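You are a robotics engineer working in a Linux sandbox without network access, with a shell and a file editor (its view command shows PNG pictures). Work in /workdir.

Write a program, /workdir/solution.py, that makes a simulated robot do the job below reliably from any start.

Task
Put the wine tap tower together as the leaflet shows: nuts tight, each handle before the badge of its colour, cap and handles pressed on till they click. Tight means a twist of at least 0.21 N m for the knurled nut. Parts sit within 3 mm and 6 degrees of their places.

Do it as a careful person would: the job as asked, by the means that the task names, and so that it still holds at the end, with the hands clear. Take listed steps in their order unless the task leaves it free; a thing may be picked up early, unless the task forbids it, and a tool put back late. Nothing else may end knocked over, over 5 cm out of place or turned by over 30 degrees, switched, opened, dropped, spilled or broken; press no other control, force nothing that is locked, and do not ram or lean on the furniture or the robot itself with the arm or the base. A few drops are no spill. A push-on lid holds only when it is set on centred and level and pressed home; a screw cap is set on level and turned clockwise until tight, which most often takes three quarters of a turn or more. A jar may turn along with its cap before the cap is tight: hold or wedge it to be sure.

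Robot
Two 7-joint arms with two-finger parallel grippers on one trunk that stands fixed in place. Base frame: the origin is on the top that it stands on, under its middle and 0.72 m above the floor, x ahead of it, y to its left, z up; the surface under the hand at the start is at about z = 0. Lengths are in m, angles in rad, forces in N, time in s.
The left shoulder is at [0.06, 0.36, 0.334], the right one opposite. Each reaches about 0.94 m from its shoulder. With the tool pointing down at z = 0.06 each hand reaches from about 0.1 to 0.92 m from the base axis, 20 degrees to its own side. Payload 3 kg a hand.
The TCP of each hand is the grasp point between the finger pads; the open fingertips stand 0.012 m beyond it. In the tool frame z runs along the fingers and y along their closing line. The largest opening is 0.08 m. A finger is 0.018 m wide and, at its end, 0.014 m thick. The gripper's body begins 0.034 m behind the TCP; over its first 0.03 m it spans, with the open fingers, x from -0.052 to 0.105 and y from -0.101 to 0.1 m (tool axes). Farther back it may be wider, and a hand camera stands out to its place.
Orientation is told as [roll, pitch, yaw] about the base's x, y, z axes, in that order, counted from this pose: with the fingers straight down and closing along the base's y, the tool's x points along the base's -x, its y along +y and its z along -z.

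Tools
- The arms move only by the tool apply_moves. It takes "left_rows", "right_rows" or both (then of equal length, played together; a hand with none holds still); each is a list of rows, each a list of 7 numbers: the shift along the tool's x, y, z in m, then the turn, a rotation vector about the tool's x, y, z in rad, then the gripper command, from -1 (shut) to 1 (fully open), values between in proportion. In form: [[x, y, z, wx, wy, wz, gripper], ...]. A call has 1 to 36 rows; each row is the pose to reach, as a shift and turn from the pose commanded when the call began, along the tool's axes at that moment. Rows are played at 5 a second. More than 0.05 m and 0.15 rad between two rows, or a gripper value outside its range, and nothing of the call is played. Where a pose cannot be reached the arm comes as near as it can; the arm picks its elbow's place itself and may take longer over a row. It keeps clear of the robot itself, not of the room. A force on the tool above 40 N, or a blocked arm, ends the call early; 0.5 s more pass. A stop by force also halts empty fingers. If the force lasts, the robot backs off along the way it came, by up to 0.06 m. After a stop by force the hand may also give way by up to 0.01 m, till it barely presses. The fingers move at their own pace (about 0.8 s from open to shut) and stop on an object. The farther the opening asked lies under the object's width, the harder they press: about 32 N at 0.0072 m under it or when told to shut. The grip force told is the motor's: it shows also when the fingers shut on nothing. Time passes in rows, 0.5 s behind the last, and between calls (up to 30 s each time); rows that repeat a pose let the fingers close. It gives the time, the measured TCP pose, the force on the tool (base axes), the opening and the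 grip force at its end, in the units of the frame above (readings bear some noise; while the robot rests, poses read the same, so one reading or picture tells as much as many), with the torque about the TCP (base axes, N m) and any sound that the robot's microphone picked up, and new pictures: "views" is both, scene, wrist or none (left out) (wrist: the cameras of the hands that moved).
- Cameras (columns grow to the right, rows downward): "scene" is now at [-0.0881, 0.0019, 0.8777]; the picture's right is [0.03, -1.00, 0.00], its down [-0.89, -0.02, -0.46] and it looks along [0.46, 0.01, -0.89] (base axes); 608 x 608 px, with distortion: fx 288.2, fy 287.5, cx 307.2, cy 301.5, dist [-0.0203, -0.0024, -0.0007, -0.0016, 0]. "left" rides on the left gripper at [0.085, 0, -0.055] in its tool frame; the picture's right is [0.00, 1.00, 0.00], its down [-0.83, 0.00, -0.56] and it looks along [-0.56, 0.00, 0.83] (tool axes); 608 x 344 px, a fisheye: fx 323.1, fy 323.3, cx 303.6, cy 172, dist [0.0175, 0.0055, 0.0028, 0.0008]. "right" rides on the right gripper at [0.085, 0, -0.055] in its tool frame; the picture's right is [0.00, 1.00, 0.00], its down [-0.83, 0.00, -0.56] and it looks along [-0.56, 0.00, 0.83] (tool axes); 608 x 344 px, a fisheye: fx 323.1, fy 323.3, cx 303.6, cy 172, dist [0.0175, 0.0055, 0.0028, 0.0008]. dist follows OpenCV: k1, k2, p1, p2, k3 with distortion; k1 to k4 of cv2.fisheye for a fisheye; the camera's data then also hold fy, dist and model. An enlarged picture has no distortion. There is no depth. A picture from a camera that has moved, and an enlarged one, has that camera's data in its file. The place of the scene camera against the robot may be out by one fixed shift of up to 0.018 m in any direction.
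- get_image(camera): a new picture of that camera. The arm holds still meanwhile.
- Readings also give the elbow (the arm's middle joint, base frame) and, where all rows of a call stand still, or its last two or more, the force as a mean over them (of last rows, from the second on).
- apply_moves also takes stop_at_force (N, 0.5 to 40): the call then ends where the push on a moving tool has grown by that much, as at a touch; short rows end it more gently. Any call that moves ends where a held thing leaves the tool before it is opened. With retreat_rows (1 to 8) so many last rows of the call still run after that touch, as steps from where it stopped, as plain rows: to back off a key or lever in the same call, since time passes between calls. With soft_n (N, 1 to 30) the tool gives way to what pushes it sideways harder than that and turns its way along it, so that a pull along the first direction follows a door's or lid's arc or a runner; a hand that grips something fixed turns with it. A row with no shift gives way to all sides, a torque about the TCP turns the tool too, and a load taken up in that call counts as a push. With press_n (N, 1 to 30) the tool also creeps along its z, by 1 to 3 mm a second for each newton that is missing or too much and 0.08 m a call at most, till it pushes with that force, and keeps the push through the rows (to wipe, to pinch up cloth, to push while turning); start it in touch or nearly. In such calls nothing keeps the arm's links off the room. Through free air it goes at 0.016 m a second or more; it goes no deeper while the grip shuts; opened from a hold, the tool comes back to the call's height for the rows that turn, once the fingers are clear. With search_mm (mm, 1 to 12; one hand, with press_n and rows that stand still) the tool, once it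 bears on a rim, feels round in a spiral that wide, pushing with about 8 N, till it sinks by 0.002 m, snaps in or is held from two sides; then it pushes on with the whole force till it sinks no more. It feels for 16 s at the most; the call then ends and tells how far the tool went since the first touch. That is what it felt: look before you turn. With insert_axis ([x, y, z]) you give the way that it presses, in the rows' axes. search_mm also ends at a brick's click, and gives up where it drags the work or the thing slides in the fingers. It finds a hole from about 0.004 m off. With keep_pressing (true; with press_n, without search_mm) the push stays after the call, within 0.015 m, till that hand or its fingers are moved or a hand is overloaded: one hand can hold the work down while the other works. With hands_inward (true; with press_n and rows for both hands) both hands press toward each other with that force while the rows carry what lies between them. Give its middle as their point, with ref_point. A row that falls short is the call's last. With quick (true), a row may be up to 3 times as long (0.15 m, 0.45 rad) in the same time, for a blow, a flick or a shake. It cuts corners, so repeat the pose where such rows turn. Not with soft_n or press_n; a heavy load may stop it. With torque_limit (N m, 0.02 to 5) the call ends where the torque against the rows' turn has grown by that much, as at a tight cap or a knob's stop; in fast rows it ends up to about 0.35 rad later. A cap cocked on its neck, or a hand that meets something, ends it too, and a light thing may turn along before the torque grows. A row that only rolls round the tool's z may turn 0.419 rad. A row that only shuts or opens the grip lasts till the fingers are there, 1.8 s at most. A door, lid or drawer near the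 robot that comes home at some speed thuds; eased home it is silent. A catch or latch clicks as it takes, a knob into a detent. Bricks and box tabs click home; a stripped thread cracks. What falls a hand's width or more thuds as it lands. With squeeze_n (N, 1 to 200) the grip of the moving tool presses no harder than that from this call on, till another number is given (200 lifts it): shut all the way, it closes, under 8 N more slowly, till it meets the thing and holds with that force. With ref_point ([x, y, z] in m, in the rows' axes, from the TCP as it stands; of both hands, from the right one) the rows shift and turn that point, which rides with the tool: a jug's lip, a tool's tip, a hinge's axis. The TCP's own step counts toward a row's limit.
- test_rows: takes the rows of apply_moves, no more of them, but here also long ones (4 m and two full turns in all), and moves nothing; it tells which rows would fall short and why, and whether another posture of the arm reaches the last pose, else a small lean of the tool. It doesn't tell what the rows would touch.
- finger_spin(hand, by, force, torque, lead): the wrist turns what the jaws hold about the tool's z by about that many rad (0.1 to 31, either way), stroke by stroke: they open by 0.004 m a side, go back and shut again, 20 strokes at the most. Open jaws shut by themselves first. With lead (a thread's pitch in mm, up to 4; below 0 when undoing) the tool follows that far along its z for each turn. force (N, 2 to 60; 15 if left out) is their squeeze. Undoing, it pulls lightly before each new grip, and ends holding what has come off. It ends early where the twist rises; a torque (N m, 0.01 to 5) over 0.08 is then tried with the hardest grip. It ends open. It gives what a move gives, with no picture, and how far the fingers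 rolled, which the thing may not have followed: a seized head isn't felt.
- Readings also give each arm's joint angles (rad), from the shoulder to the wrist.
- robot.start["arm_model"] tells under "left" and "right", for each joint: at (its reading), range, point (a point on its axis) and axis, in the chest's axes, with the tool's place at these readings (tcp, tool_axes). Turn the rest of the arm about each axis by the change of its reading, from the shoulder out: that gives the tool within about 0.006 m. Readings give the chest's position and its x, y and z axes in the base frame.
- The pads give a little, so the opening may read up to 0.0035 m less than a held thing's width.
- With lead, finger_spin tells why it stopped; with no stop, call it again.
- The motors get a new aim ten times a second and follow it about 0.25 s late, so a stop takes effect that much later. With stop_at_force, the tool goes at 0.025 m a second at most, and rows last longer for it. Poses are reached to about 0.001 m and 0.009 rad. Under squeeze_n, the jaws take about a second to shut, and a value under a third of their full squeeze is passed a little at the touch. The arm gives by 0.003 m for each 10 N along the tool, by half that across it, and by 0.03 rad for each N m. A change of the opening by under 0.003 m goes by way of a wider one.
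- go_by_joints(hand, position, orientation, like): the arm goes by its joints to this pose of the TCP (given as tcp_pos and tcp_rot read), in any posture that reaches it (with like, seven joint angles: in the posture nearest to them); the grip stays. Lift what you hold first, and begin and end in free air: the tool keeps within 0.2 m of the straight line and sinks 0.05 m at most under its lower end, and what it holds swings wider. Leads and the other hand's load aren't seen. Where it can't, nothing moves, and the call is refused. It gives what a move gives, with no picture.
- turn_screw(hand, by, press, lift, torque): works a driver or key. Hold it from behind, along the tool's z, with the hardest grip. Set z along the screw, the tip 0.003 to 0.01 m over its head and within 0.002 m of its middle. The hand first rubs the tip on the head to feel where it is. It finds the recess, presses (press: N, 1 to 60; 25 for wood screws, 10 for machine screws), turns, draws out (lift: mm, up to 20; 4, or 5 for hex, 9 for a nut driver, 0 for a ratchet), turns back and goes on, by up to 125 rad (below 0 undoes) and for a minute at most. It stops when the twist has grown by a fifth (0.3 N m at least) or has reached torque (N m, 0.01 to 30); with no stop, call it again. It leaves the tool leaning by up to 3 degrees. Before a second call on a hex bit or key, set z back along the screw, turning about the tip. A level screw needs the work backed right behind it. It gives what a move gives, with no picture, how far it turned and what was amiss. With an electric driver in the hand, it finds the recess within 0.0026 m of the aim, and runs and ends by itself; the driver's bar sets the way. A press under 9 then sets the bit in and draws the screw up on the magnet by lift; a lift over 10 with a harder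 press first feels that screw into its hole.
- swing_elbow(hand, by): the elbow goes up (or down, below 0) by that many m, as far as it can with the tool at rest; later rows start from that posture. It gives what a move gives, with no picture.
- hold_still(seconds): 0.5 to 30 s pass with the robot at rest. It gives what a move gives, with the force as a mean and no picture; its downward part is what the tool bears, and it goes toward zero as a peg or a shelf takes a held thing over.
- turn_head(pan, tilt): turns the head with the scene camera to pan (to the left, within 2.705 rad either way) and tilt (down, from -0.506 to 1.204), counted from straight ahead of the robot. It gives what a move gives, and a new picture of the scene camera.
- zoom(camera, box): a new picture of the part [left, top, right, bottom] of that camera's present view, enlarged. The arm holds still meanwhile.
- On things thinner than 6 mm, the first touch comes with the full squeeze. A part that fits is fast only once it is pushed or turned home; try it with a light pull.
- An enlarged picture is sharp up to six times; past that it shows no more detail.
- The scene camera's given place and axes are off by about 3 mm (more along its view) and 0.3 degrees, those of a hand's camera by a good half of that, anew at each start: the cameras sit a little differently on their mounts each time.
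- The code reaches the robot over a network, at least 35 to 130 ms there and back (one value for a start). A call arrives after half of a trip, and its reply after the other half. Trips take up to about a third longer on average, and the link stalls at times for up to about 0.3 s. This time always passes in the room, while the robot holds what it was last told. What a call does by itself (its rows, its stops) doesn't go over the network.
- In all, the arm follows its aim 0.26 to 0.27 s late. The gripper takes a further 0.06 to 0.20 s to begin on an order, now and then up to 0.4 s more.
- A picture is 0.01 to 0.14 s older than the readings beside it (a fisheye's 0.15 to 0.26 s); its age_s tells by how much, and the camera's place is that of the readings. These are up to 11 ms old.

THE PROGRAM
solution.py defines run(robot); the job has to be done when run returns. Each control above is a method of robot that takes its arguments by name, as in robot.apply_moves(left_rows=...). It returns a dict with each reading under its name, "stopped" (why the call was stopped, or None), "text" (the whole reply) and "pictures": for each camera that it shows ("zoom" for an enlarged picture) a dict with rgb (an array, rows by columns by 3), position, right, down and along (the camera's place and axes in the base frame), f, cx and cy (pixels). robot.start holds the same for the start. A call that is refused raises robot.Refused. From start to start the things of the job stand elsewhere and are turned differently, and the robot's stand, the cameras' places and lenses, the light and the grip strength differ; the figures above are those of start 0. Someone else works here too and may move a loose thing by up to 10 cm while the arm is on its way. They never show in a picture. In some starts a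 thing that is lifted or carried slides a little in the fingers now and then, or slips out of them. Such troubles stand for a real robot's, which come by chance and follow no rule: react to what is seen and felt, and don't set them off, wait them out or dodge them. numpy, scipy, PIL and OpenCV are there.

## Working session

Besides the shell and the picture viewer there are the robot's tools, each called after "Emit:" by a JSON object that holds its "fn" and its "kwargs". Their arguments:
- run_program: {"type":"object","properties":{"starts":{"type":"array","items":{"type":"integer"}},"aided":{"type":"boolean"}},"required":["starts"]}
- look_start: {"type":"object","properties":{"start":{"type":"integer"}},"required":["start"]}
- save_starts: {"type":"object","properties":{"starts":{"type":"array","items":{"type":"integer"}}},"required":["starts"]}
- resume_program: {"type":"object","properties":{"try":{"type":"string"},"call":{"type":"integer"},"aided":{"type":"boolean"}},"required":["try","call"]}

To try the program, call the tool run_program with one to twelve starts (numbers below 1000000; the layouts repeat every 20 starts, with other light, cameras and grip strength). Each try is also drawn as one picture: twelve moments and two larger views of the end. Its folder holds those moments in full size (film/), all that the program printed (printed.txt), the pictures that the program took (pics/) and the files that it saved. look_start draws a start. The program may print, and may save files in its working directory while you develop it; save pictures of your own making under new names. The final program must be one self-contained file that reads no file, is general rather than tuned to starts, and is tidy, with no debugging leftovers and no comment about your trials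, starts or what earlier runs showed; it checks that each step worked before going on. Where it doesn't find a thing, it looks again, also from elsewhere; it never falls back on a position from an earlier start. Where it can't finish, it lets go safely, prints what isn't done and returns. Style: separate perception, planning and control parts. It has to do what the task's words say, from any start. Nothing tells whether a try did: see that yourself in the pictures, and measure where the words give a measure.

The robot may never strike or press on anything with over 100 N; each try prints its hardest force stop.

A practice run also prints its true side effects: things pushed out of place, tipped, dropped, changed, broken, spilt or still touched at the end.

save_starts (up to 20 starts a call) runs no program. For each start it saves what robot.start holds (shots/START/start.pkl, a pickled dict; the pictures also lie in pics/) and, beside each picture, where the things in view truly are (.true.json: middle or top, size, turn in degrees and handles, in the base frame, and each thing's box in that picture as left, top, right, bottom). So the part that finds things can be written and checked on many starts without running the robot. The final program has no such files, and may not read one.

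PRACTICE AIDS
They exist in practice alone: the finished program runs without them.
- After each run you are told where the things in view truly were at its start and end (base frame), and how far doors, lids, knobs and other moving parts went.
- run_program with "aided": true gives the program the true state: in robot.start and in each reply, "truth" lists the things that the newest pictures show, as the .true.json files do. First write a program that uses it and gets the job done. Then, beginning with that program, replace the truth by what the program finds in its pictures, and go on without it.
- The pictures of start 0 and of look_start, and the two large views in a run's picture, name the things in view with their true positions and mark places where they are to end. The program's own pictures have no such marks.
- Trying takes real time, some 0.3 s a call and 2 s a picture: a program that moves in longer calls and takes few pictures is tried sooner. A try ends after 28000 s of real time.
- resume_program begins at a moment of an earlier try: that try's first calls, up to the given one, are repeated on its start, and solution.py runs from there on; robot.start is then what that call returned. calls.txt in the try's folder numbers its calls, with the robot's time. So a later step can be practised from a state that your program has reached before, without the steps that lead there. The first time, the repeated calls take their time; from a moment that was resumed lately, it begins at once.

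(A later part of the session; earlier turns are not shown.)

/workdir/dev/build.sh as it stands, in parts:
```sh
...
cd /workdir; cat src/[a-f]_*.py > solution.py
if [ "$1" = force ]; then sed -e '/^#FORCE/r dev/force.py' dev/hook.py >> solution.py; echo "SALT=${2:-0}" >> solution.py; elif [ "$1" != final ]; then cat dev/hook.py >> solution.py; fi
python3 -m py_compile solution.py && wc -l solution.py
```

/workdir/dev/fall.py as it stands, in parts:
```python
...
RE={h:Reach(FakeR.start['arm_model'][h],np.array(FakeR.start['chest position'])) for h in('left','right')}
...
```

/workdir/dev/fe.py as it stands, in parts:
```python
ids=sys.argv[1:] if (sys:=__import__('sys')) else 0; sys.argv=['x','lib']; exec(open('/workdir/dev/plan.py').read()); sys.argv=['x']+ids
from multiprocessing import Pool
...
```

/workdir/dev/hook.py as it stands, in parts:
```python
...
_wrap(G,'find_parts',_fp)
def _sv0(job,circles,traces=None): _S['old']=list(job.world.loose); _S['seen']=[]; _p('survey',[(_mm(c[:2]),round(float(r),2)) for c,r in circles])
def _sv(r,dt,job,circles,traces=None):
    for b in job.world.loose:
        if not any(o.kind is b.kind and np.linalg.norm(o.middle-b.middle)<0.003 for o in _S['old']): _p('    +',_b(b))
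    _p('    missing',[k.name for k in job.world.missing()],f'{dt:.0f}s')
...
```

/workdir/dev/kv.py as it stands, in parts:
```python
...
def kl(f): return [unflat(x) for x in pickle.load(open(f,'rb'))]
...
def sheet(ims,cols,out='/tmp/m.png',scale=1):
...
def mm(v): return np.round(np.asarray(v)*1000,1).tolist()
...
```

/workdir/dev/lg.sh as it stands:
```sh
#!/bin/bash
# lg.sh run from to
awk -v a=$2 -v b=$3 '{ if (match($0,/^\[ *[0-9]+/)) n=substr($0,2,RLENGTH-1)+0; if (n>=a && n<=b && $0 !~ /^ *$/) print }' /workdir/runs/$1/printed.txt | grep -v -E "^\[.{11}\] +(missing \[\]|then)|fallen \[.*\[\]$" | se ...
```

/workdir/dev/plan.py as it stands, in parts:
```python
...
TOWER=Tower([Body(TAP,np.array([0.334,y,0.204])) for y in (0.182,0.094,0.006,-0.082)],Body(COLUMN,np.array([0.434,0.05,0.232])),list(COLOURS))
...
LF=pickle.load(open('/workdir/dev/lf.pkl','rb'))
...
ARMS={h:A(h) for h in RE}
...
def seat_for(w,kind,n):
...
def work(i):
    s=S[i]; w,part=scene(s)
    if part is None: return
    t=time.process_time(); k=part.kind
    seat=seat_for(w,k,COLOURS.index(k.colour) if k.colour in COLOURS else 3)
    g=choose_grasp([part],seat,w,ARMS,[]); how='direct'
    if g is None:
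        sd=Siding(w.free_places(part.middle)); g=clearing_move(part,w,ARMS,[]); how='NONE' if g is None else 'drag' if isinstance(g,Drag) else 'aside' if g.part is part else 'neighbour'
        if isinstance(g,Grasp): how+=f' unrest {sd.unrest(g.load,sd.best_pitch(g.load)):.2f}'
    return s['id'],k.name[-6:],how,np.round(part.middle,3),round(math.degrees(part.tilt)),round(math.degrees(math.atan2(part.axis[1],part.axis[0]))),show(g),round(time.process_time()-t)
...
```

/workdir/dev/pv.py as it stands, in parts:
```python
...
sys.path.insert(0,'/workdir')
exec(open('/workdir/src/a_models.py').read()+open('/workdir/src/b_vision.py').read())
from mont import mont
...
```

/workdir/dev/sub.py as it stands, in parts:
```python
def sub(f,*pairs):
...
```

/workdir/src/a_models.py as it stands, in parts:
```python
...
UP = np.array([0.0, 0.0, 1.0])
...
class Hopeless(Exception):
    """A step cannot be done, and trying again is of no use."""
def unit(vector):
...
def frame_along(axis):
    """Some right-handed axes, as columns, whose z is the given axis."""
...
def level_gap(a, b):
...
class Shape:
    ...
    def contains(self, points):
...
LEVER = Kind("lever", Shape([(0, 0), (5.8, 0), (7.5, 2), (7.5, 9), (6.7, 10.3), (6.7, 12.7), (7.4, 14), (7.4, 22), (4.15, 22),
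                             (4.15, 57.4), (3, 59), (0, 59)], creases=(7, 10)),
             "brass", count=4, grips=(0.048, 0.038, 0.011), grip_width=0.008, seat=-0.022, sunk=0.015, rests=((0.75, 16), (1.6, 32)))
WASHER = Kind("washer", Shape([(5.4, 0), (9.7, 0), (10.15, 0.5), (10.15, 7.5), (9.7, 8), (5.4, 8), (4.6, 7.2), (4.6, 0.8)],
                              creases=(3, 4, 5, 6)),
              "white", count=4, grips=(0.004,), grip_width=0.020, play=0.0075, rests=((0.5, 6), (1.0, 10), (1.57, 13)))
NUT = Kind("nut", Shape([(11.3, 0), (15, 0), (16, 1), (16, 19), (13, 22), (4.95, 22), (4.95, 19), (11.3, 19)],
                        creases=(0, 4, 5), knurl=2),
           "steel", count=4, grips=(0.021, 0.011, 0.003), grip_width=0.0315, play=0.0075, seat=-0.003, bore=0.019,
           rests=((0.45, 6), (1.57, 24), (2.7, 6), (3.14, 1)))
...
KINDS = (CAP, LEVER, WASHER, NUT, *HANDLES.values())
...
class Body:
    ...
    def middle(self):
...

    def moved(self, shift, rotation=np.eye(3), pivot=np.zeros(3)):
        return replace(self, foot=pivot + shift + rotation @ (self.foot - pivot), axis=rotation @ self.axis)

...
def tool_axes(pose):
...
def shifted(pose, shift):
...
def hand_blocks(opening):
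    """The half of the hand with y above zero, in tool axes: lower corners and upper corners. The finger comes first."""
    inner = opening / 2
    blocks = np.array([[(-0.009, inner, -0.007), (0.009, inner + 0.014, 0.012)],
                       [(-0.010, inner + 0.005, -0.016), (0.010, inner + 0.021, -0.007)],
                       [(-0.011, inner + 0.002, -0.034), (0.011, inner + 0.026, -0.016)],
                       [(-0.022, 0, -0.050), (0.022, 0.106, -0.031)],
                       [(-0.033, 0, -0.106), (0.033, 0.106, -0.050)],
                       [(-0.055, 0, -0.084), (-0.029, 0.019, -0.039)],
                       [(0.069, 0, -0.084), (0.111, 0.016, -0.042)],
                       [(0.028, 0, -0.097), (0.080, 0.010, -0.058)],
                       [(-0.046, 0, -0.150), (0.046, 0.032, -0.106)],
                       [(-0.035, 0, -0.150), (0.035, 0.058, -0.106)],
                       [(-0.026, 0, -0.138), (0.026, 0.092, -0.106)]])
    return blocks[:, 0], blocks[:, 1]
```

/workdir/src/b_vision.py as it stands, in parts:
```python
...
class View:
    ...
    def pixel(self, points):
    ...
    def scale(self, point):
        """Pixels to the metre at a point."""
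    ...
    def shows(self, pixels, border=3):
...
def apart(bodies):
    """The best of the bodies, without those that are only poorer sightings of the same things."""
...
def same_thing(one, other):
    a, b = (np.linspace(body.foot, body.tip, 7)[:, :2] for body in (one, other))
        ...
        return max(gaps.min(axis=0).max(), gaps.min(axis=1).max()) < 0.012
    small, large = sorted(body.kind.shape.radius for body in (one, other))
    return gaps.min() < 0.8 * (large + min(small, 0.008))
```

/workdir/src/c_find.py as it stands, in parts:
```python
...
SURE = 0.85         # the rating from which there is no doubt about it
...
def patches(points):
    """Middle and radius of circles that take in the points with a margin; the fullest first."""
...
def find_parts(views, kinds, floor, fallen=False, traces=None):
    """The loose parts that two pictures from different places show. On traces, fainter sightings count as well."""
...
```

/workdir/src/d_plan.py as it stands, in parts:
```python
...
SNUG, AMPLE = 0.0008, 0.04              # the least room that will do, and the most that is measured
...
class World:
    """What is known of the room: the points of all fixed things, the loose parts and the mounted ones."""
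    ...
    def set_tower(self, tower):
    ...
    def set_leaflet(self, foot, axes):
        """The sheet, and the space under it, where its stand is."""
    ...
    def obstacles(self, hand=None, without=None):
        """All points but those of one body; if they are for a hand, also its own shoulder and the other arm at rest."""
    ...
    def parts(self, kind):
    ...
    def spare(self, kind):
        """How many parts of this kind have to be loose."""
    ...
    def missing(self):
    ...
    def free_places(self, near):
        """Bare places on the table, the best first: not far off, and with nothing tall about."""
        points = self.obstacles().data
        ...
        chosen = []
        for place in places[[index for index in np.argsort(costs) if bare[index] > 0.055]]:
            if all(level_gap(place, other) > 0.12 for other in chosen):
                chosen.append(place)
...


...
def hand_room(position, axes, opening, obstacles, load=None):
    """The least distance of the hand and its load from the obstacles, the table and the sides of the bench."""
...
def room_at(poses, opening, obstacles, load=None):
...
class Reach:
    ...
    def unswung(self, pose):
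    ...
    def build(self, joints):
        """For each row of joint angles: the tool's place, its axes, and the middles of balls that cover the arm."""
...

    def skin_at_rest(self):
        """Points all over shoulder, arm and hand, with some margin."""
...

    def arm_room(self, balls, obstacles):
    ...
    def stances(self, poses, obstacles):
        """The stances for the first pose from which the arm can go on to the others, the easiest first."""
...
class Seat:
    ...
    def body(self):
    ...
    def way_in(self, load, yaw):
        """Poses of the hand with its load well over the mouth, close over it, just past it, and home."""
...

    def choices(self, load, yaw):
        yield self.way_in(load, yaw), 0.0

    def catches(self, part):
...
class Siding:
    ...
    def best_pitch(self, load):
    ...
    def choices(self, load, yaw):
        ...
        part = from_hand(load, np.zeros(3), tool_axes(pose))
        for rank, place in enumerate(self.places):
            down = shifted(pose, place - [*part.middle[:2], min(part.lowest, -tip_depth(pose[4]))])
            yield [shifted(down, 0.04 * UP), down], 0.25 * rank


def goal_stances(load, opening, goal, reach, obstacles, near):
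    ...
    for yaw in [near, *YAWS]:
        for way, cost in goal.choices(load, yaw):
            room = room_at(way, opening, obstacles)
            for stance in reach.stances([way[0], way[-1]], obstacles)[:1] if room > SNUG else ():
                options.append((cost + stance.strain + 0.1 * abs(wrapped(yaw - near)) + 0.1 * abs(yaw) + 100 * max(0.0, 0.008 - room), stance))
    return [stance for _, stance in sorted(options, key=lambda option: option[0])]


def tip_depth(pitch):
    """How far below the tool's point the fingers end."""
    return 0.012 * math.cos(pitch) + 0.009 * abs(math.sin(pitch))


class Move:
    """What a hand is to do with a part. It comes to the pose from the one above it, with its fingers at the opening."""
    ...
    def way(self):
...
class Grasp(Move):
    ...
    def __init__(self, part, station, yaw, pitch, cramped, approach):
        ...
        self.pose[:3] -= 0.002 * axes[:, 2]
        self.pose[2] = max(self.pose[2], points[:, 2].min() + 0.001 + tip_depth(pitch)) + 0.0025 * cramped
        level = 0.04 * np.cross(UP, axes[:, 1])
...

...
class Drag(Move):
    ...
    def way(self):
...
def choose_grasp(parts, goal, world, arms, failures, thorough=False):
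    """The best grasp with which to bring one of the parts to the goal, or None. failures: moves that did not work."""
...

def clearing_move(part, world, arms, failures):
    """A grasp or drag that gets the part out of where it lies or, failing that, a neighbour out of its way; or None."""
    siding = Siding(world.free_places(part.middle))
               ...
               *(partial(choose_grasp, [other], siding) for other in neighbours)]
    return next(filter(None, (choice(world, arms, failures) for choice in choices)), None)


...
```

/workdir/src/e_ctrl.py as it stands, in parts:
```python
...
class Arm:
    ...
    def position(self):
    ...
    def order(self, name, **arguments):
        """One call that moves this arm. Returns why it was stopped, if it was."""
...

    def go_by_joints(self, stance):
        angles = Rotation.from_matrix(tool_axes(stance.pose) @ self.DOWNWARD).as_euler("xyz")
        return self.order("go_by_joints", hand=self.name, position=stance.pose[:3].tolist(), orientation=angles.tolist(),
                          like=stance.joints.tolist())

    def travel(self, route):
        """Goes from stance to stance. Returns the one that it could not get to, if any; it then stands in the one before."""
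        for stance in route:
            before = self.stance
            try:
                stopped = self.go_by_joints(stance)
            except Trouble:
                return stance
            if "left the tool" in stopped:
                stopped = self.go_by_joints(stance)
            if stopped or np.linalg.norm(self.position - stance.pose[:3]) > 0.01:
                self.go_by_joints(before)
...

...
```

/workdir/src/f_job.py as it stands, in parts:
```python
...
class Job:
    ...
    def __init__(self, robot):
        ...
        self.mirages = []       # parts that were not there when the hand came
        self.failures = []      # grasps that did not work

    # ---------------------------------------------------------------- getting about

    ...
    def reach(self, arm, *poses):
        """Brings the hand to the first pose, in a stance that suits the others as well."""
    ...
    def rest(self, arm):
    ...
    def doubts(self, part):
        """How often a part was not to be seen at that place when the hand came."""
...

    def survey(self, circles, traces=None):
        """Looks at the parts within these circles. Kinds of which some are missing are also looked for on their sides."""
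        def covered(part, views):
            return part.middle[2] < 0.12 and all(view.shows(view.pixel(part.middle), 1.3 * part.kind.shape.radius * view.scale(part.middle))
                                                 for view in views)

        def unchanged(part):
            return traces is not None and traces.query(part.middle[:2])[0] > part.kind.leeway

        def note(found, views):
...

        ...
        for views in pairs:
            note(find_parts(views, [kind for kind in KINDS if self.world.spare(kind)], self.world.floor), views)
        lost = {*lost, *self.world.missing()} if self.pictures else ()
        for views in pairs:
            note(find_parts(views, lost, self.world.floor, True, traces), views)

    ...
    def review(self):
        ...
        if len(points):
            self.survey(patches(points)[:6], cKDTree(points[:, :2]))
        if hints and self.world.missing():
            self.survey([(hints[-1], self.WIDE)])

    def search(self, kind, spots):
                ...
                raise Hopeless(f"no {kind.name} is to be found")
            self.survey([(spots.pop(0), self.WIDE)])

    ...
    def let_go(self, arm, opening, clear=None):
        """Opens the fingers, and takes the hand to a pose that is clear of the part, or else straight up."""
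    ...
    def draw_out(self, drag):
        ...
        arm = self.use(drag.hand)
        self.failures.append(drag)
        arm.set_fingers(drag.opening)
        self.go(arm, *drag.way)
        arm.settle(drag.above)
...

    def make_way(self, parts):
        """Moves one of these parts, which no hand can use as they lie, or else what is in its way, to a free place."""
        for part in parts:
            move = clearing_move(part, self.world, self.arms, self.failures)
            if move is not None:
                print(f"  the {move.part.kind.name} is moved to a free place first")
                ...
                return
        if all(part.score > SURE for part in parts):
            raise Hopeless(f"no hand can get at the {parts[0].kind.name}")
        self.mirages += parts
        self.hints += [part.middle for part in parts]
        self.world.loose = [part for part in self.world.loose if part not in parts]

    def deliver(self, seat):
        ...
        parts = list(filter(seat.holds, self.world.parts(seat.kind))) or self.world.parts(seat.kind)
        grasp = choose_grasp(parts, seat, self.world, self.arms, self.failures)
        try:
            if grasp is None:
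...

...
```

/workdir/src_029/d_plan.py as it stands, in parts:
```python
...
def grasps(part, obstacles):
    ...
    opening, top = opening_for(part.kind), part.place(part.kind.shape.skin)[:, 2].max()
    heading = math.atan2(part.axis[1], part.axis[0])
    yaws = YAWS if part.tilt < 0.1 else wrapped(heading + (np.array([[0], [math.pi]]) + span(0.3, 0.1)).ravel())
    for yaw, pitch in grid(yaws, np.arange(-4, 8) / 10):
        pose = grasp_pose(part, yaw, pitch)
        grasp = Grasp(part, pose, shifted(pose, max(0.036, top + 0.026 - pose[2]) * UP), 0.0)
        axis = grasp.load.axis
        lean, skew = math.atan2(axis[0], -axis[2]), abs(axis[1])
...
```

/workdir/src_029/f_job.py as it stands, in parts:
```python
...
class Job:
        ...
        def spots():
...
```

```bash
cd /workdir; export OMP_NUM_THREADS=1 OPENBLAS_NUM_THREADS=1; python3 - <<'E'
exec(open('dev/kv.py').read())
ims=[cv2.imread(f'runs/034_start1/{n}.jpg')[...,::-1] for n in ('d0443_surveyF14','d0450_again','d0468_surveyF16','d0507_again')]
ims=[cv2.resize(i,(420,420)) for i in ims]
sheet(ims,4)
E
bash dev/lg.sh 034_start1 640 660 220 | head; sed -n '/^288\|^289\|^290\|^291/p' runs/034_start2/calls.txt | cut -c1-300; grep -n -E "^ *(651|652|653|654) " runs/034_start1/calls.txt | cut -c1-300
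```

```text
644 again washer [306.9 348.2 16.7] tilt 33.9 sc 0.81 | err [-0.1 0.2 -0.3] tt 146 moved [0.0 -0.6 -0.9]
650 feel True tcp [307.2 347.6 29.3] foot None F [0.1 -0.4 -0.1] w 0.0289
  the fingers met something on their way round the washer
651 RESULT FAIL washer 0 forced Hopeless('the washer could not be put on')
653 > stopped (right hand): the force on the tool passed its limit at 40 N (the readings are from after the stop)
653 gbj right stopped (right hand): the force on the tool passed its limit at 40 N (the readings are from after the stop)
654 barred right [ 0.48  -0.36   0.794  0.    -0.7  ] [ 0.   -0.52  0.    1.63  0.    1.34  0.  ] from [ 0.308  0.348  0.171  2.735 -0.143] [ 1.3   0.82 -0.14  1.26  0.28  1.08 -1.66]
657 choose Seat green handle right [ 0.324 -0.295  0.074  0.8    0.3  ] st 0.065 lean 0.30 skew 0.00 cr 0.0 above cost 1.38 3.9s
288 517.9 s apply_moves
289 518.7 s apply_moves
290 521.8 s apply_moves
291 522.8 s apply_moves
651:651 1384.8 s apply_moves
652:652 1386.0 s go_by_joints
653:653 1387.3 s go_by_joints
654:654 1388.3 s go_by_joints
```

View /tmp/m.png

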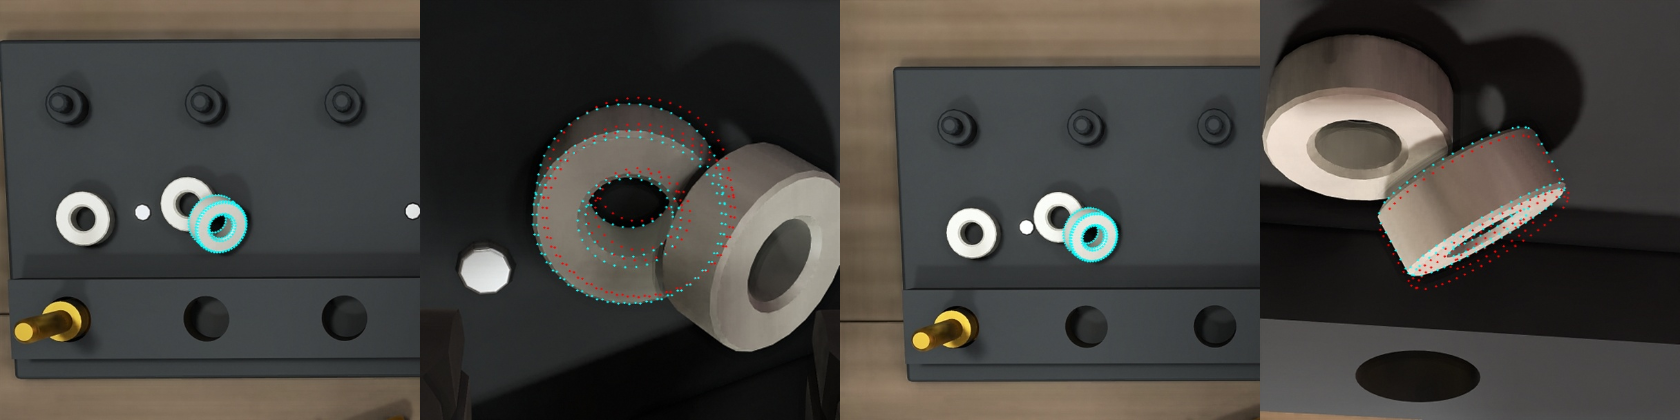

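```bash
cd /workdir; grep -E "^\[ *65[234]" runs/034_start1/printed.txt | cut -c1-400; grep -h "choose Seat" runs/034_start*/printed.txt | grep -E "lean -?(0\.[7-9]|1\.)" | sed -E 's/^\[ *([0-9]+) +[0-9.]+\] +/\1 /' | cut -c1-130; ls runs/034_start1 | grep -v -E "^[dk]0"; grep -E "^\[ *(28[7-9]|29[0-3])" runs/034_start2/printed.txt | cut -c1-300
```

```text
[ 653 1387.3]    > stopped (right hand): the force on the tool passed its limit at 40 N (the readings are from after the stop); the commanded pose is now the measured one
[ 653 1387.3]    gbj right stopped (right hand): the force on the tool passed its limit at 40 N (the readings are from after the stop); the commanded pose is now the measured one [ 0.48  -0.36   0.794  0.    -0.7  ] [ 0.   -0.52  0.    1.63  0.    1.34  0.  ] [ 1.19  0.77 -0.11  1.34  0.4   1.13 -1.54]
[ 654 1388.3]    barred right [ 0.48  -0.36   0.794  0.    -0.7  ] [ 0.   -0.52  0.    1.63  0.    1.34  0.  ] from [ 0.308  0.348  0.171  2.735 -0.143] [ 1.3   0.82 -0.14  1.26  0.28  1.08 -1.66]
280 choose Seat nut right [ 0.109 -0.151  0.015 -0.256  0.85 ] st 0.021 lean -0.73 skew 0.00 cr 0.0 above cost 3.53 3.1s
685 choose Seat lever left [ 0.455  0.444  0.017 -0.184  0.45 ] st 0.038 lean -1.12 skew 0.00 cr 0.0 above cost 2.96 1.0s
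886 choose Seat red handle right [ 0.596 -0.207  0.015 -2.642  0.45 ] st 0.03 lean -1.17 skew 0.00 cr 0.0 above cost 3.87 5.4s
calls.txt
film
film.png
pics
printed.txt
solution.py
[ 287  514.8]   again nut [97.0, -146.9, 12.9] tilt 90.3 sc 0.69 moved [-0.5, 1.0, -0.9]
[ 290  521.8]    > stopped in row 11 (right hand): the force on the tool passed its limit at 40 N (the readings are from after the stop); the commanded pose is now the measured one
[ 290  521.8]   feel True tcp [108.5, -150.0, 15.1] foot None F [0.6, -0.1, 0.2] w 0.0403
```

```bash
cd /workdir; export OMP_NUM_THREADS=1 OPENBLAS_NUM_THREADS=1; cat > /tmp/t1.py <<'E'
import sys; sys.argv=['x','lib']
exec(open('/workdir/dev/plan.py').read())
w=World(RE,np.array([-0.088,0,0.878])); w.set_tower(TOWER); w.set_leaflet(*LF[1])
seat_for(w,WASHER,0); w.mounted=w.mounted[:2]
R_=RE['right']; a=np.array([1.3,0.82,-0.14,1.26,0.28,1.08,-1.66]); b=R_.rest.joints; st=np.array([1.19,0.77,-0.11,1.34,0.4,1.13,-1.54])
print('share',((st-a)/(b-a)).round(2))
ob=w.obstacles('right')
def rep(q):
    p,ax,balls=(e[0] for e in R_.build(q[None]))
    print(mm(p),round(hand_room(p,ax,0.029,ob),4),round(R_.arm_room(balls[None],ob)[0],4),mm(ob.query(balls)[0]-R_.RADII))
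for s in np.arange(0,0.3,0.03): rep(a+(b-a)*s)
print('stop'); rep(st)
print('nut'); 
p=np.array([0.1085,-0.150,0.0151,-0.256,0.85]); print(hand_room(p[:3],tool_axes(p),0.040,w.obstacles('right')))
for s in R_.stances([shifted(p,0.04*UP),p],w.obstacles('right'))[:3]:
    print(s.joints.round(2),s.strain); rep(s.joints)
E
python3 /tmp/t1.py
```

```text
share [ 0.08  0.04  0.21  0.22 -0.43  0.19  0.07]
[308.0, 348.5, 170.9] 0.04 0.0347 [34.7, 143.9, 110.4, 145.5, 80.8, 52.5, 53.3, 104.5, 141.1, 163.5, 110.7]
[334.0, 339.8, 195.0] 0.04 0.04 [47.1, 146.6, 122.8, 163.0, 108.1, 80.5, 82.9, 115.4, 148.0, 184.6, 109.7]
[359.5, 329.4, 219.0] 0.0385 0.04 [59.5, 146.7, 135.3, 175.3, 135.2, 108.6, 112.3, 131.1, 160.3, 181.7, 116.0]
[384.3, 317.2, 242.9] 0.04 0.04 [71.5, 146.9, 147.2, 186.9, 162.1, 136.6, 141.3, 150.2, 176.4, 157.7, 128.2]
[408.2, 303.5, 266.7] 0.04 0.04 [82.6, 145.7, 159.2, 197.5, 188.7, 164.5, 169.2, 171.8, 171.2, 136.4, 145.2]
[431.3, 288.2, 290.3] 0.04 0.04 [93.4, 145.0, 170.9, 208.0, 195.7, 167.1, 147.9, 159.3, 151.6, 118.1, 166.1]
[453.3, 271.5, 313.7] 0.04 0.04 [103.9, 144.9, 181.0, 218.4, 189.5, 150.7, 124.7, 145.0, 134.5, 103.4, 180.9]
[474.2, 253.4, 336.9] 0.04 0.04 [113.9, 144.5, 191.0, 228.3, 187.3, 138.9, 105.5, 135.8, 122.5, 95.8, 178.0]
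[493.9, 233.9, 359.8] 0.04 0.04 [123.7, 144.3, 200.5, 238.0, 189.2, 132.3, 91.6, 132.3, 117.0, 96.2, 166.6]
[512.3, 213.3, 382.5] 0.04 0.04 [132.9, 144.7, 209.8, 247.4, 194.8, 131.2, 84.4, 134.6, 118.2, 100.6, 160.5]
stop
[340.5, 309.8, 170.8] 0.0 0.04 [64.9, 146.5, 145.7, 184.5, 130.7, 108.3, 116.4, 88.0, 105.5, 143.4, 65.3]
nut
0.0025189204067982097
[ 1.07  0.14 -0.16  2.95  1.13  0.89  0.06] 0.5364424981608105
[108.5, -150.0, 55.1] 0.0249 0.04 [144.9, 144.6, 119.6, 76.9, 114.4, 127.5, 61.4, 61.7, 53.5, 61.9, 67.3]
[0.13 0.18 0.73 2.96 1.01 0.77 0.13] 0.6413558404853383
[108.5, -150.0, 55.1] 0.0249 0.04 [144.6, 145.4, 117.7, 73.8, 108.0, 119.0, 68.1, 56.0, 53.5, 61.9, 67.3]
[-0.22  0.26  1.03  2.98  0.9   0.68  0.21] 0.7019034055387714
[108.5, -150.0, 55.1] 0.0249 0.04 [144.3, 146.3, 116.2, 71.5, 100.4, 110.3, 74.7, 50.7, 53.5, 61.9, 67.3]
```

```bash
cd /workdir; ls runs/034_start2/film runs/034_start1/film | head -40; ls runs/034_start2 | grep -E "d02[89]"
```

```text
runs/034_start1/film:
00_0s.png
01_45s.png
02_69s.png
03_111s.png
04_210s.png
05_295s.png
06_418s.png
07_582s.png
08_828s.png
09_1154s.png
10_1302s.png
11_1515s.png

runs/034_start2/film:
00_0s.png
01_28s.png
02_64s.png
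03_92s.png
04_154s.png
05_204s.png
06_307s.png
07_382s.png
08_536s.png
09_671s.png
10_884s.png
11_978s.png
d0280_surveyF6.jpg
d0280_surveyF7.jpg
d0287_again.jpg
d0297_inhand.jpg
```

```bash
cd /workdir; export OMP_NUM_THREADS=1 OPENBLAS_NUM_THREADS=1; cat > /tmp/t1.py <<'E'
import sys; sys.argv=['x','lib']
exec(open('/workdir/dev/plan.py').read())
R_=RE['right']; a=np.array([1.3,0.82,-0.14,1.26,0.28,1.08,-1.66]); b=R_.rest.joints
def dev(R_,a,b):
    p=R_.build(np.linspace(a,b,30))[0]; d=unit(p[-1]-p[0]); r=p-p[0]
    return np.linalg.norm(r-np.outer(np.clip(r@d,0,np.linalg.norm(p[-1]-p[0])),d),axis=1).max(), np.linalg.norm(p-np.linspace(p[0],p[-1],30),axis=1).max()
print(dev(R_,a,b))
for h,p in (('left',[0.285,0.448,0.2,0.2,0.5]),('left',[0.334,-0.082,0.3,0.2,0.5]),('right',[0.334,0.182,0.3,0.2,0.5]),('right',[0.324,-0.295,0.2,0.8,0.3]),('right',[0.334,0.182,0.3,2.5,0.0])):
    print(h,p,dev(RE[h],RE[h].unswung(np.array(p)).joints,RE[h].rest.joints))
print(dev(RE['left'],RE['left'].unswung(np.array([0.285,0.448,0.3,0.2,0.5])).joints,RE['left'].unswung(np.array([0.334,-0.082,0.3,0.2,0.5])).joints))
E
python3 /tmp/t1.py; grep -h -E "gbj|barred" runs/03[0-4]_*/printed.txt runs/029_*/printed.txt | cut -c1-230 | head -20
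```

```text
(np.float64(0.21423705962597478), np.float64(0.22038581018942888))
left [0.285, 0.448, 0.2, 0.2, 0.5] (np.float64(0.11018357019537087), np.float64(0.11020127996057433))
left [0.334, -0.082, 0.3, 0.2, 0.5] (np.float64(0.17648766934213858), np.float64(0.19534800169912223))
right [0.334, 0.182, 0.3, 0.2, 0.5] (np.float64(0.152987255393289), np.float64(0.15478930904095622))
right [0.324, -0.295, 0.2, 0.8, 0.3] (np.float64(0.10381995502304965), np.float64(0.10382063566558056))
right [0.334, 0.182, 0.3, 2.5, 0.0] (np.float64(0.14237973727321496), np.float64(0.1436710866733459))
(np.float64(0.12900869783903018), np.float64(0.13794224520380988))
[ 653 1387.3]    gbj right stopped (right hand): the force on the tool passed its limit at 40 N (the readings are from after the stop); the commanded pose is now the measured one [ 0.48  -0.36   0.794  0.    -0.7  ] [ 0.   -0.52  
[ 654 1388.3]    barred right [ 0.48  -0.36   0.794  0.    -0.7  ] [ 0.   -0.52  0.    1.63  0.    1.34  0.  ] from [ 0.308  0.348  0.171  2.735 -0.143] [ 1.3   0.82 -0.14  1.26  0.28  1.08 -1.66]
[ 237  430.4]    barred left [ 0.21  -0.193  0.17  -0.6    0.1  ] [1.1  0.33 0.2  2.07 0.   0.83 0.69] from [ 0.48   0.36   0.794  0.003 -0.697] [ 0.   -0.52  0.    1.62  0.    1.34  0.  ]
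[ 535 1049.9]    barred left [ 0.245 -0.297  0.065  0.     0.1  ] [ 0.65  0.98  0.76  1.59 -0.68  0.9   1.64] from [ 0.28  -0.297  0.066 -0.003  0.101] [ 0.62  1.01  0.77  1.53 -0.69  0.94  1.58]
[ 538 1053.8]    barred left [ 0.245 -0.297  0.065  0.     0.1  ] [ 0.56  1.07  0.91  1.57 -0.85  0.98  1.71] from [ 0.28  -0.296  0.066  0.001  0.099] [ 0.52  1.12  0.93  1.51 -0.88  1.02  1.66]
[ 541 1058.3]    barred left [ 0.245 -0.297  0.065  0.     0.1  ] [ 0.85  0.86  0.5   1.61 -0.39  0.81  1.49] from [ 0.28  -0.296  0.066 -0.     0.099] [ 0.83  0.88  0.49  1.56 -0.38  0.84  1.42]
[ 343  680.1]    barred left [0.303 0.405 0.17  0.2   0.5  ] [-0.17 -0.32 -0.02  2.84  0.    1.12  0.01] from [ 0.48   0.36   0.794 -0.002 -0.696] [ 0.   -0.52  0.    1.62  0.    1.34 -0.  ]
[ 138  266.0]    gbj left  [0.369 0.368 0.094 0.005 0.297] [-0.34 -0.02  0.32  2.81  0.    0.64 -0.02] [ 0.15 -0.01 -0.18  2.81 -0.02  0.64 -0.  ]
[ 148  255.8]    barred left [0.265 0.291 0.25  0.404 0.6  ] [-0.66 -0.8   0.74  2.81  0.58  1.66 -0.  ] from [0.265 0.291 0.069 0.404 0.6  ] [-1.43  0.22  1.45  2.94  0.06  0.71  0.42]
[ 148  255.8]    barred left [0.265 0.291 0.29  0.404 0.6  ] [-0.69 -0.87  0.69  2.74  0.54  1.79 -0.01] from [0.265 0.291 0.069 0.404 0.6  ] [-1.43  0.22  1.45  2.94  0.06  0.71  0.42]
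[ 348  646.3]    gbj left  [ 0.301  0.372  0.06  -0.4    0.399] [-0.67  0.03  0.65  2.95 -0.33  0.57 -0.11] [-0.39  0.02  0.38  2.95 -0.31  0.56 -0.12]
[ 405  727.1]    barred left [0.307 0.332 0.25  0.402 0.302] [-0.64 -0.87  0.68  2.86  0.55  1.4  -0.04] from [0.307 0.332 0.059 0.404 0.302] [-1.54  0.08  1.57  3.    0.11  0.42  0.33]
[ 423  760.3]    barred left [ 0.248 -0.296  0.066  0.     0.   ] [ 0.65  0.98  0.79  1.6  -0.83  0.92  1.74] from [ 0.283 -0.296  0.066 -0.002  0.   ] [ 0.59  1.03  0.83  1.54 -0.87  0.96  1.7 ]
[ 426  763.8]    barred left [ 0.248 -0.296  0.066  0.     0.   ] [ 0.75  0.9   0.64  1.62 -0.67  0.85  1.67] from [ 0.283 -0.297  0.066 -0.002  0.   ] [ 0.73  0.92  0.62  1.56 -0.65  0.87  1.6 ]
[ 429  768.0]    barred left [ 0.248 -0.296  0.066  0.     0.   ] [ 0.97  0.81  0.37  1.64 -0.39  0.77  1.52] from [ 0.283 -0.296  0.066  0.002 -0.003] [ 0.91  0.84  0.39  1.59 -0.41  0.8   1.48]
[ 648 1113.3]    gbj left  [ 0.333 -0.082  0.263  0.736  0.   ] [ 1.02 -0.   -0.    2.26  0.    0.88  1.75] [ 0.76 -0.    0.25  2.26 -0.    0.88  1.75]
[ 528  955.9]    barred left [ 0.244 -0.296  0.066  0.     0.1  ] [ 0.65  0.98  0.76  1.59 -0.68  0.9   1.64] from [ 0.279 -0.297  0.066 -0.     0.101] [ 0.61  1.02  0.78  1.53 -0.7   0.94  1.59]
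[ 531  959.6]    barred left [ 0.244 -0.296  0.066  0.     0.1  ] [ 0.56  1.07  0.91  1.58 -0.85  0.98  1.71] from [ 0.279 -0.296  0.067 -0.     0.1  ] [ 0.52  1.12  0.93  1.52 -0.88  1.03  1.66]
[ 534  963.7]    barred left [ 0.244 -0.296  0.066  0.     0.1  ] [ 0.85  0.86  0.51  1.62 -0.39  0.81  1.49] from [ 0.279 -0.296  0.067  0.003  0.098] [ 0.83  0.88  0.49  1.56 -0.38  0.84  1.43]
[ 149  258.2]    barred left [0.264 0.293 0.25  0.399 0.601] [-0.67 -0.8   0.74  2.81  0.58  1.66 -0.01] from [0.264 0.293 0.069 0.399 0.601] [-1.44  0.22  1.46  2.94  0.06  0.72  0.42]
```

```bash
cd /workdir; export OMP_NUM_THREADS=1 OPENBLAS_NUM_THREADS=1; cp -r src src_034; cat dev/sub.py; grep -n "tip_depth" src/*; cat > /tmp/e1.py <<'E'
exec(open('/workdir/dev/sub.py').read())
sub('src/b_vision.py',
('''    small, large = sorted(body.kind.shape.radius for body in (one, other))
    return gaps.min() < 0.8 * (large + min(small, 0.008))
''','''    small, large = sorted(body.kind.shape.radius for body in (one, other))
    if gaps.min() > 0.8 * (large + min(small, 0.008)):
        return False
    return gaps.min() < 0.008 or min(one.score, other.score) < 0.7 or max(one.share_in(other), other.share_in(one)) > 0.04
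'''))
sub('src/a_models.py',
('''    def moved(self, shift,''','''    def share_in(self, other):
        """How much of it would be inside the other body."""
        return other.kind.shape.contains((self.place(self.kind.shape.core) - other.foot) @ frame_along(other.axis)).mean()

    def moved(self, shift,'''),
('''    return blocks[:, 0], blocks[:, 1]
''','''    return blocks[:, 0], blocks[:, 1]


def hand_depth(pitch):
    """How far below the tool's point the hand ends. All but the fingertips count as somewhat larger, to keep them off the table."""
    low, high = hand_blocks(0.0)
    depths = high[:, 2] * math.cos(pitch) - (low if pitch > 0 else high)[:, 0] * math.sin(pitch)
    return max(depths[0], depths[1:].max() + 0.002)
'''))
sub('src/d_plan.py',
('''def tip_depth(pitch):
    """How far below the tool's point the fingers end."""
    return 0.012 * math.cos(pitch) + 0.009 * abs(math.sin(pitch))


''',''),
('0.001 + tip_depth(pitch))','0.001 + hand_depth(pitch))'),
('''        yield self.way_in(load, yaw), 0.0
''','''        yield self.way_in(load, yaw), 0.0, []
'''),
('''        for rank, place in enumerate(self.places):
            down = shifted(pose, place - [*part.middle[:2], min(part.lowest, -tip_depth(pose[4]))])
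            yield [shifted(down, 0.04 * UP), down], 0.25 * rank
''','''        heading = math.atan2(part.axis[1], part.axis[0])
        for rank, place in enumerate(self.places):
            down = shifted(pose, place - [*part.middle[:2], min(part.lowest, -hand_depth(pose[4]))])
            again = [np.array([*(place + 0.02 * unit(part.axis * [1, 1, 0]) + 0.016 * UP), heading, 0.45])] if part.kind.long and part.tilt > 0.1 else []
            yield [shifted(down, 0.04 * UP), down], 0.25 * rank, again
'''),
('''    def choices(self, load, yaw):
        pose = np.array([0, 0, 0, yaw, self.best_pitch(load)])''','''    def choices(self, load, yaw):
        """Ways down, each with its cost and, for a part that will lie, the pose in which it can be taken up again."""
        pose = np.array([0, 0, 0, yaw, self.best_pitch(load)])'''),
('''        for way, cost in goal.choices(load, yaw):
            room = room_at(way, opening, obstacles)
            for stance in reach.stances([way[0], way[-1]], obstacles)[:1] if room > SNUG else ():
''','''        for way, cost, later in goal.choices(load, yaw):
            room = room_at(way + later, opening, obstacles)
            possible = room > SNUG and all(reach.stances([pose], obstacles) for pose in later)
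            for stance in reach.stances([way[0], way[-1]], obstacles)[:1] if possible else ():
'''),
('''        """Bare places on the table, the best first: not far off, and with nothing tall about."""''',
 '''        """Other, bare places on the table, the best first: not far off, and with nothing tall about."""'''),
('''            if all(level_gap(place, other) > 0.12 for other in chosen):''','''            if level_gap(place, near) > 0.05 and all(level_gap(place, other) > 0.12 for other in chosen):'''),
('''    def skin_at_rest(self):''','''    def bulge(self, start, end):
        """How far the tool strays from the straight line when all joints turn evenly."""
        places = self.build(np.linspace(start, end, 12))[0]
        return np.linalg.norm(places - np.linspace(places[0], places[-1], 12), axis=1).max()

    def skin_at_rest(self):'''),
('''def clearing_move(part, world, arms, failures):
    """A grasp or drag that gets the part out of where it lies or, failing that, a neighbour out of its way; or None."""''',
'''def clearing_move(part, world, arms, failures, skip):
    """A grasp or drag that gets the part out of where it lies or, failing that, a neighbour out of its way; or None.

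    skip: how many of these remedies are put last, since they have not helped.
    """'''),
('''    return next(filter(None, (choice(world, arms, failures) for choice in choices)), None)''',
'''    skip %= len(choices)
    return next(filter(None, (choice(world, arms, failures) for choice in choices[skip:] + choices[:skip])), None)'''))
sub('src/e_ctrl.py',
('''    def go_by_joints(self, stance):
        angles = Rotation.from_matrix(tool_axes(stance.pose) @ self.DOWNWARD).as_euler("xyz")
        return self.order("go_by_joints", hand=self.name, position=stance.pose[:3].tolist(), orientation=angles.tolist(),
                          like=stance.joints.tolist())
''','''    def go_by_joints(self, stance):
        """One leg. The robot would leave the planned way where that bulges too far, so such a leg is done in halves."""
        def to(position, axes, joints):
            angles = Rotation.from_matrix(axes @ self.DOWNWARD).as_euler("xyz")
            return self.order("go_by_joints", hand=self.name, position=position.tolist(), orientation=angles.tolist(), like=joints.tolist())

        if self.reach.bulge(self.stance.joints, stance.joints) > 0.17:
            halfway = (self.stance.joints + stance.joints) / 2
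            (position,), (axes,), _ = self.reach.build(halfway[None])
            if stopped := to(position, axes, halfway):
                return stopped
        return to(stance.pose[:3], tool_axes(stance.pose), stance.joints)
'''))
sub('src/f_job.py',
('''        self.failures = []      # grasps that did not work
''','''        self.failures = []      # grasps that did not work
        self.stubborn = []      # parts as they lay when a hand did not get hold of them
'''),
('''    def survey(self, circles, traces=None):
        """Looks at the parts within these circles. Kinds of which some are missing are also looked for on their sides."""
        def covered(part, views):
            return part.middle[2] < 0.12 and all(view.shows(view.pixel(part.middle), 1.3 * part.kind.shape.radius * view.scale(part.middle))
                                                 for view in views)

        def unchanged(part):
            return traces is not None and traces.query(part.middle[:2])[0] > part.kind.leeway
''','''    def setbacks(self, part):
        """How often a hand has not got hold of a part at that place."""
        return sum(level_gap(part.middle, other.middle) < 0.008 for other in self.stubborn)

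    def survey(self, circles, kinds=KINDS, traces=None):
        """Looks at the parts within these circles. Kinds of which some are missing are also looked for on their sides."""
        def covered(part, views):
            return part.middle[2] < 0.12 and all(view.shows(view.pixel(part.middle), 1.3 * part.kind.shape.radius * view.scale(part.middle))
                                                 for view in views)

        def unchanged(part):
            return part.kind not in kinds or traces is not None and traces.query(part.middle[:2])[0] > part.kind.leeway
'''),
('''[kind for kind in KINDS if self.world.spare(kind)], self.world.floor), views)
        lost = {*lost, *self.world.missing()} if self.pictures else ()
''','''[kind for kind in kinds if self.world.spare(kind)], self.world.floor), views)
        lost = [kind for kind in kinds if self.pictures and kind in lost + self.world.missing()]
'''),
('self.survey(patches(points)[:6], cKDTree(points[:, :2]))','self.survey(patches(points)[:6], traces=cKDTree(points[:, :2]))'),
('self.survey([(hints[-1], self.WIDE)])','self.survey([(hints[-1], self.WIDE)], self.world.missing())'),
('self.survey([(spots.pop(0), self.WIDE)])','self.survey([(spots.pop(0), self.WIDE)], self.world.missing())'),
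('''        except Trouble:
            self.let_go(arm, opening, grasp.above)
            raise
''','''        except Trouble:
            self.stubborn.append(grasp.part)
            self.let_go(arm, opening, grasp.above)
            raise
'''),
('''        self.failures.append(drag)
''','''        self.failures.append(drag)
        self.stubborn.append(drag.part)
'''),
('''        for part in parts:
            move = clearing_move(part, self.world, self.arms, self.failures)
''','''        for part in sorted(parts, key=self.setbacks):
            move = clearing_move(part, self.world, self.arms, self.failures, self.setbacks(part) // 2)
'''),
('''        grasp = choose_grasp(parts, seat, self.world, self.arms, self.failures)
''','''        grasp = choose_grasp([part for part in parts if self.setbacks(part) % 5 < 3], seat, self.world, self.arms, self.failures)
'''))
sub('dev/hook.py',('def _sv0(job,circles,traces=None)','def _sv0(job,circles,*a,**k)'),('def _sv(r,dt,job,circles,traces=None)','def _sv(r,dt,job,*a,**k)'))
sub('dev/plan.py',('clearing_move(part,w,ARMS,[])','clearing_move(part,w,ARMS,[],0)'))
E
python3 /tmp/e1.py; cat > /tmp/t1.py <<'E'
exec(open('/workdir/dev/kv.py').read())
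for n in ('k0443_surveyF14','k0468_surveyF16','k0522_surveyF20'):
    views,r,kinds,tr,seen,truth=kl(f'/workdir/runs/034_start1/{n}.pkl')
    fl=lambda p:0.008
    a=find_parts(views,[WASHER,NUT,LEVER],fl); b=find_parts(views,[WASHER],fl,True,cKDTree(tr))
    f=lambda l:[(x.kind.name,mm(x.middle),round(x.tilt,2),round(float(x.score),2)) for x in l]
    print(f(a),'\n',f(b),'\n',f(apart(a+b)))
print([round(hand_depth(p),4) for p in (-0.5,-0.45,0,0.5,0.8,0.85,1.0)])
E
python3 /tmp/t1.py
```

```text
def sub(f,*pairs):
    f='/workdir/'+f; s=open(f).read()
    for a,b in pairs:
        assert s.count(a)==1,(f,a,s.count(a))
        s=s.replace(a,b)
    open(f,'w').write(s)
def cut(f,a,b,new):
    f='/workdir/'+f; s=open(f).read()
    i=s.index(a); j=s.index(b,i+1) if b else len(s)
    open(f,'w').write(s[:i]+new+s[j:])
src/d_plan.py:422:            down = shifted(pose, place - [*part.middle[:2], min(part.lowest, -tip_depth(pose[4]))])
src/d_plan.py:437:def tip_depth(pitch):
src/d_plan.py:467:        self.pose[2] = max(self.pose[2], points[:, 2].min() + 0.001 + tip_depth(pitch)) + 0.0025 * cramped
[('washer', [306.0, 298.0, 11.9], 0.0, 1.04), ('lever', [343.4, 292.5, 36.5], 0.0, 1.01), ('washer', [308.1, 349.3, 16.7], 0.67, 0.87), ('washer', [301.1, 337.8, 11.7], 0.0, 0.78)] 
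 [('washer', [308.1, 349.3, 16.7], 0.67, 0.87)] 
 [('washer', [306.0, 298.0, 11.9], 0.0, 1.04), ('lever', [343.4, 292.5, 36.5], 0.0, 1.01), ('washer', [308.1, 349.3, 16.7], 0.67, 0.87), ('washer', [301.1, 337.8, 11.7], 0.0, 0.78)]
[('washer', [305.9, 298.1, 13.5], 0.0, 1.06), ('lever', [343.3, 292.7, 38.0], 0.0, 1.0), ('washer', [306.6, 346.5, 18.3], 0.61, 0.91), ('washer', [299.8, 333.6, 13.5], 0.0, 0.83)] 
 [('washer', [306.6, 346.5, 18.3], 0.61, 0.91), ('washer', [299.8, 333.6, 13.5], 0.0, 0.83)] 
 [('washer', [305.9, 298.1, 13.5], 0.0, 1.06), ('lever', [343.3, 292.7, 38.0], 0.0, 1.0), ('washer', [306.6, 346.5, 18.3], 0.61, 0.91), ('washer', [299.8, 333.6, 13.5], 0.0, 0.83)]
[('washer', [306.0, 297.9, 11.3], 0.0, 1.06), ('lever', [343.6, 292.6, 36.6], 0.0, 1.03), ('washer', [306.9, 347.8, 16.2], 0.59, 0.92), ('washer', [299.8, 333.6, 11.4], 0.0, 0.88)] 
 [('washer', [306.9, 347.8, 16.1], 0.59, 0.92), ('washer', [299.8, 333.6, 11.4], 0.0, 0.88)] 
 [('washer', [306.0, 297.9, 11.3], 0.0, 1.06), ('lever', [343.6, 292.6, 36.6], 0.0, 1.03), ('washer', [306.9, 347.8, 16.1], 0.59, 0.92), ('washer', [299.8, 333.6, 11.4], 0.0, 0.88)]
[np.float64(0.0184), np.float64(0.0147), np.float64(0.012), np.float64(0.0148), np.float64(0.0148), np.float64(0.0176), np.float64(0.0272)]
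```

```bash
cd /workdir; export OMP_NUM_THREADS=1 OPENBLAS_NUM_THREADS=1; python3 - <<'E'
exec(open('/workdir/dev/sub.py').read())
sub('src/f_job.py',
('''        if all(part.score > SURE for part in parts):
            raise Hopeless(f"no hand can get at the {parts[0].kind.name}")
        self.mirages += parts
''','''        if all(part.score > SURE and self.doubts(part) > 1 for part in parts):
            raise Hopeless(f"no hand can get at the {parts[0].kind.name}")
        self.mirages += parts
        self.stubborn += parts
'''))
E
for s in 0 1 2 3 4 5; do grep -B7 "RESULT FAIL.*TypeError" runs/034_start$s/printed.txt | grep -E "  \+ |RESULT" | sed -E "s/^\[ *([0-9]+) +[0-9.]+\] +/$s \1 /; s/TypeError.*//" | cut -c1-120; done
```

```text
0 197 + lever [454.2, -3.3, 7.7] tilt 86.5 sc 0.91 | err [0.2, -0.3, -0.3] ttilt 88
0 197 RESULT FAIL lever 2 forced 
1 174 + washer [166.1, 348.6, 5.1] tilt 0.0 sc 1.02 | err [0.1, 0.6, 1.1] ttilt 0
1 174 RESULT FAIL washer 2 forced 
1 370 + lever [396.8, 391.7, 8.4] tilt 88.9 sc 0.87 | err [-0.2, 0.7, 1.4] ttilt 90
1 370 RESULT FAIL lever 1 forced 
1 706 + washer [306.9, 348.9, 16.5] tilt 31.2 sc 0.98 | err [-1.1, 0.9, -0.5] ttilt 146
1 706 RESULT FAIL handle 0 forced 
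2 457 + yellow handle [348.4, -113.2, 51.3] tilt 0.0 sc 0.94 | err [0.4, -1.2, -1.7] ttilt 0
2 457 RESULT FAIL handle 1 forced 
2 508 + lever [228.7, -24.8, 19.1] tilt 89.7 sc 0.68 | err [0.7, -0.8, -0.9] ttilt 90
2 508 RESULT FAIL lever 3 forced 
3 118 + cap [403.0, -252.3, 35.0] tilt 15.2 sc 0.95
3 118 RESULT FAIL cap None forced 
3 438 + pink handle [359.5, -320.8, 21.0] tilt 86.6 sc 0.79 | err [1.5, 0.2, 2.0] ttilt 87
3 438 RESULT FAIL handle 2 forced 
4 179 + washer [409.9, 269.7, 4.1] tilt 0.0 sc 1.01 | err [0.9, 0.7, 0.1] ttilt 0
4 179 RESULT FAIL washer 2 forced 
4 264 + nut [303.9, -236.5, 23.6] tilt 91.0 sc 0.73 | err [-0.1, 0.5, -0.4] ttilt 90
4 264 RESULT FAIL nut 2 forced 
4 311 + lever [309.2, 184.7, 17.2] tilt 95.1 sc 0.60 | err [1.2, 1.7, -2.8] ttilt 90
4 311 RESULT FAIL lever 0 forced 
4 449 + yellow handle [311.5, -51.0, 54.0] tilt 0.0 sc 0.94 | err [0.5, -0.0, 1.0] ttilt 0
4 449 RESULT FAIL handle 1 forced 
5 120 + cap [490.1, -365.2, 22.6] tilt 137.0 sc 0.78
5 120 RESULT FAIL cap None forced 
```

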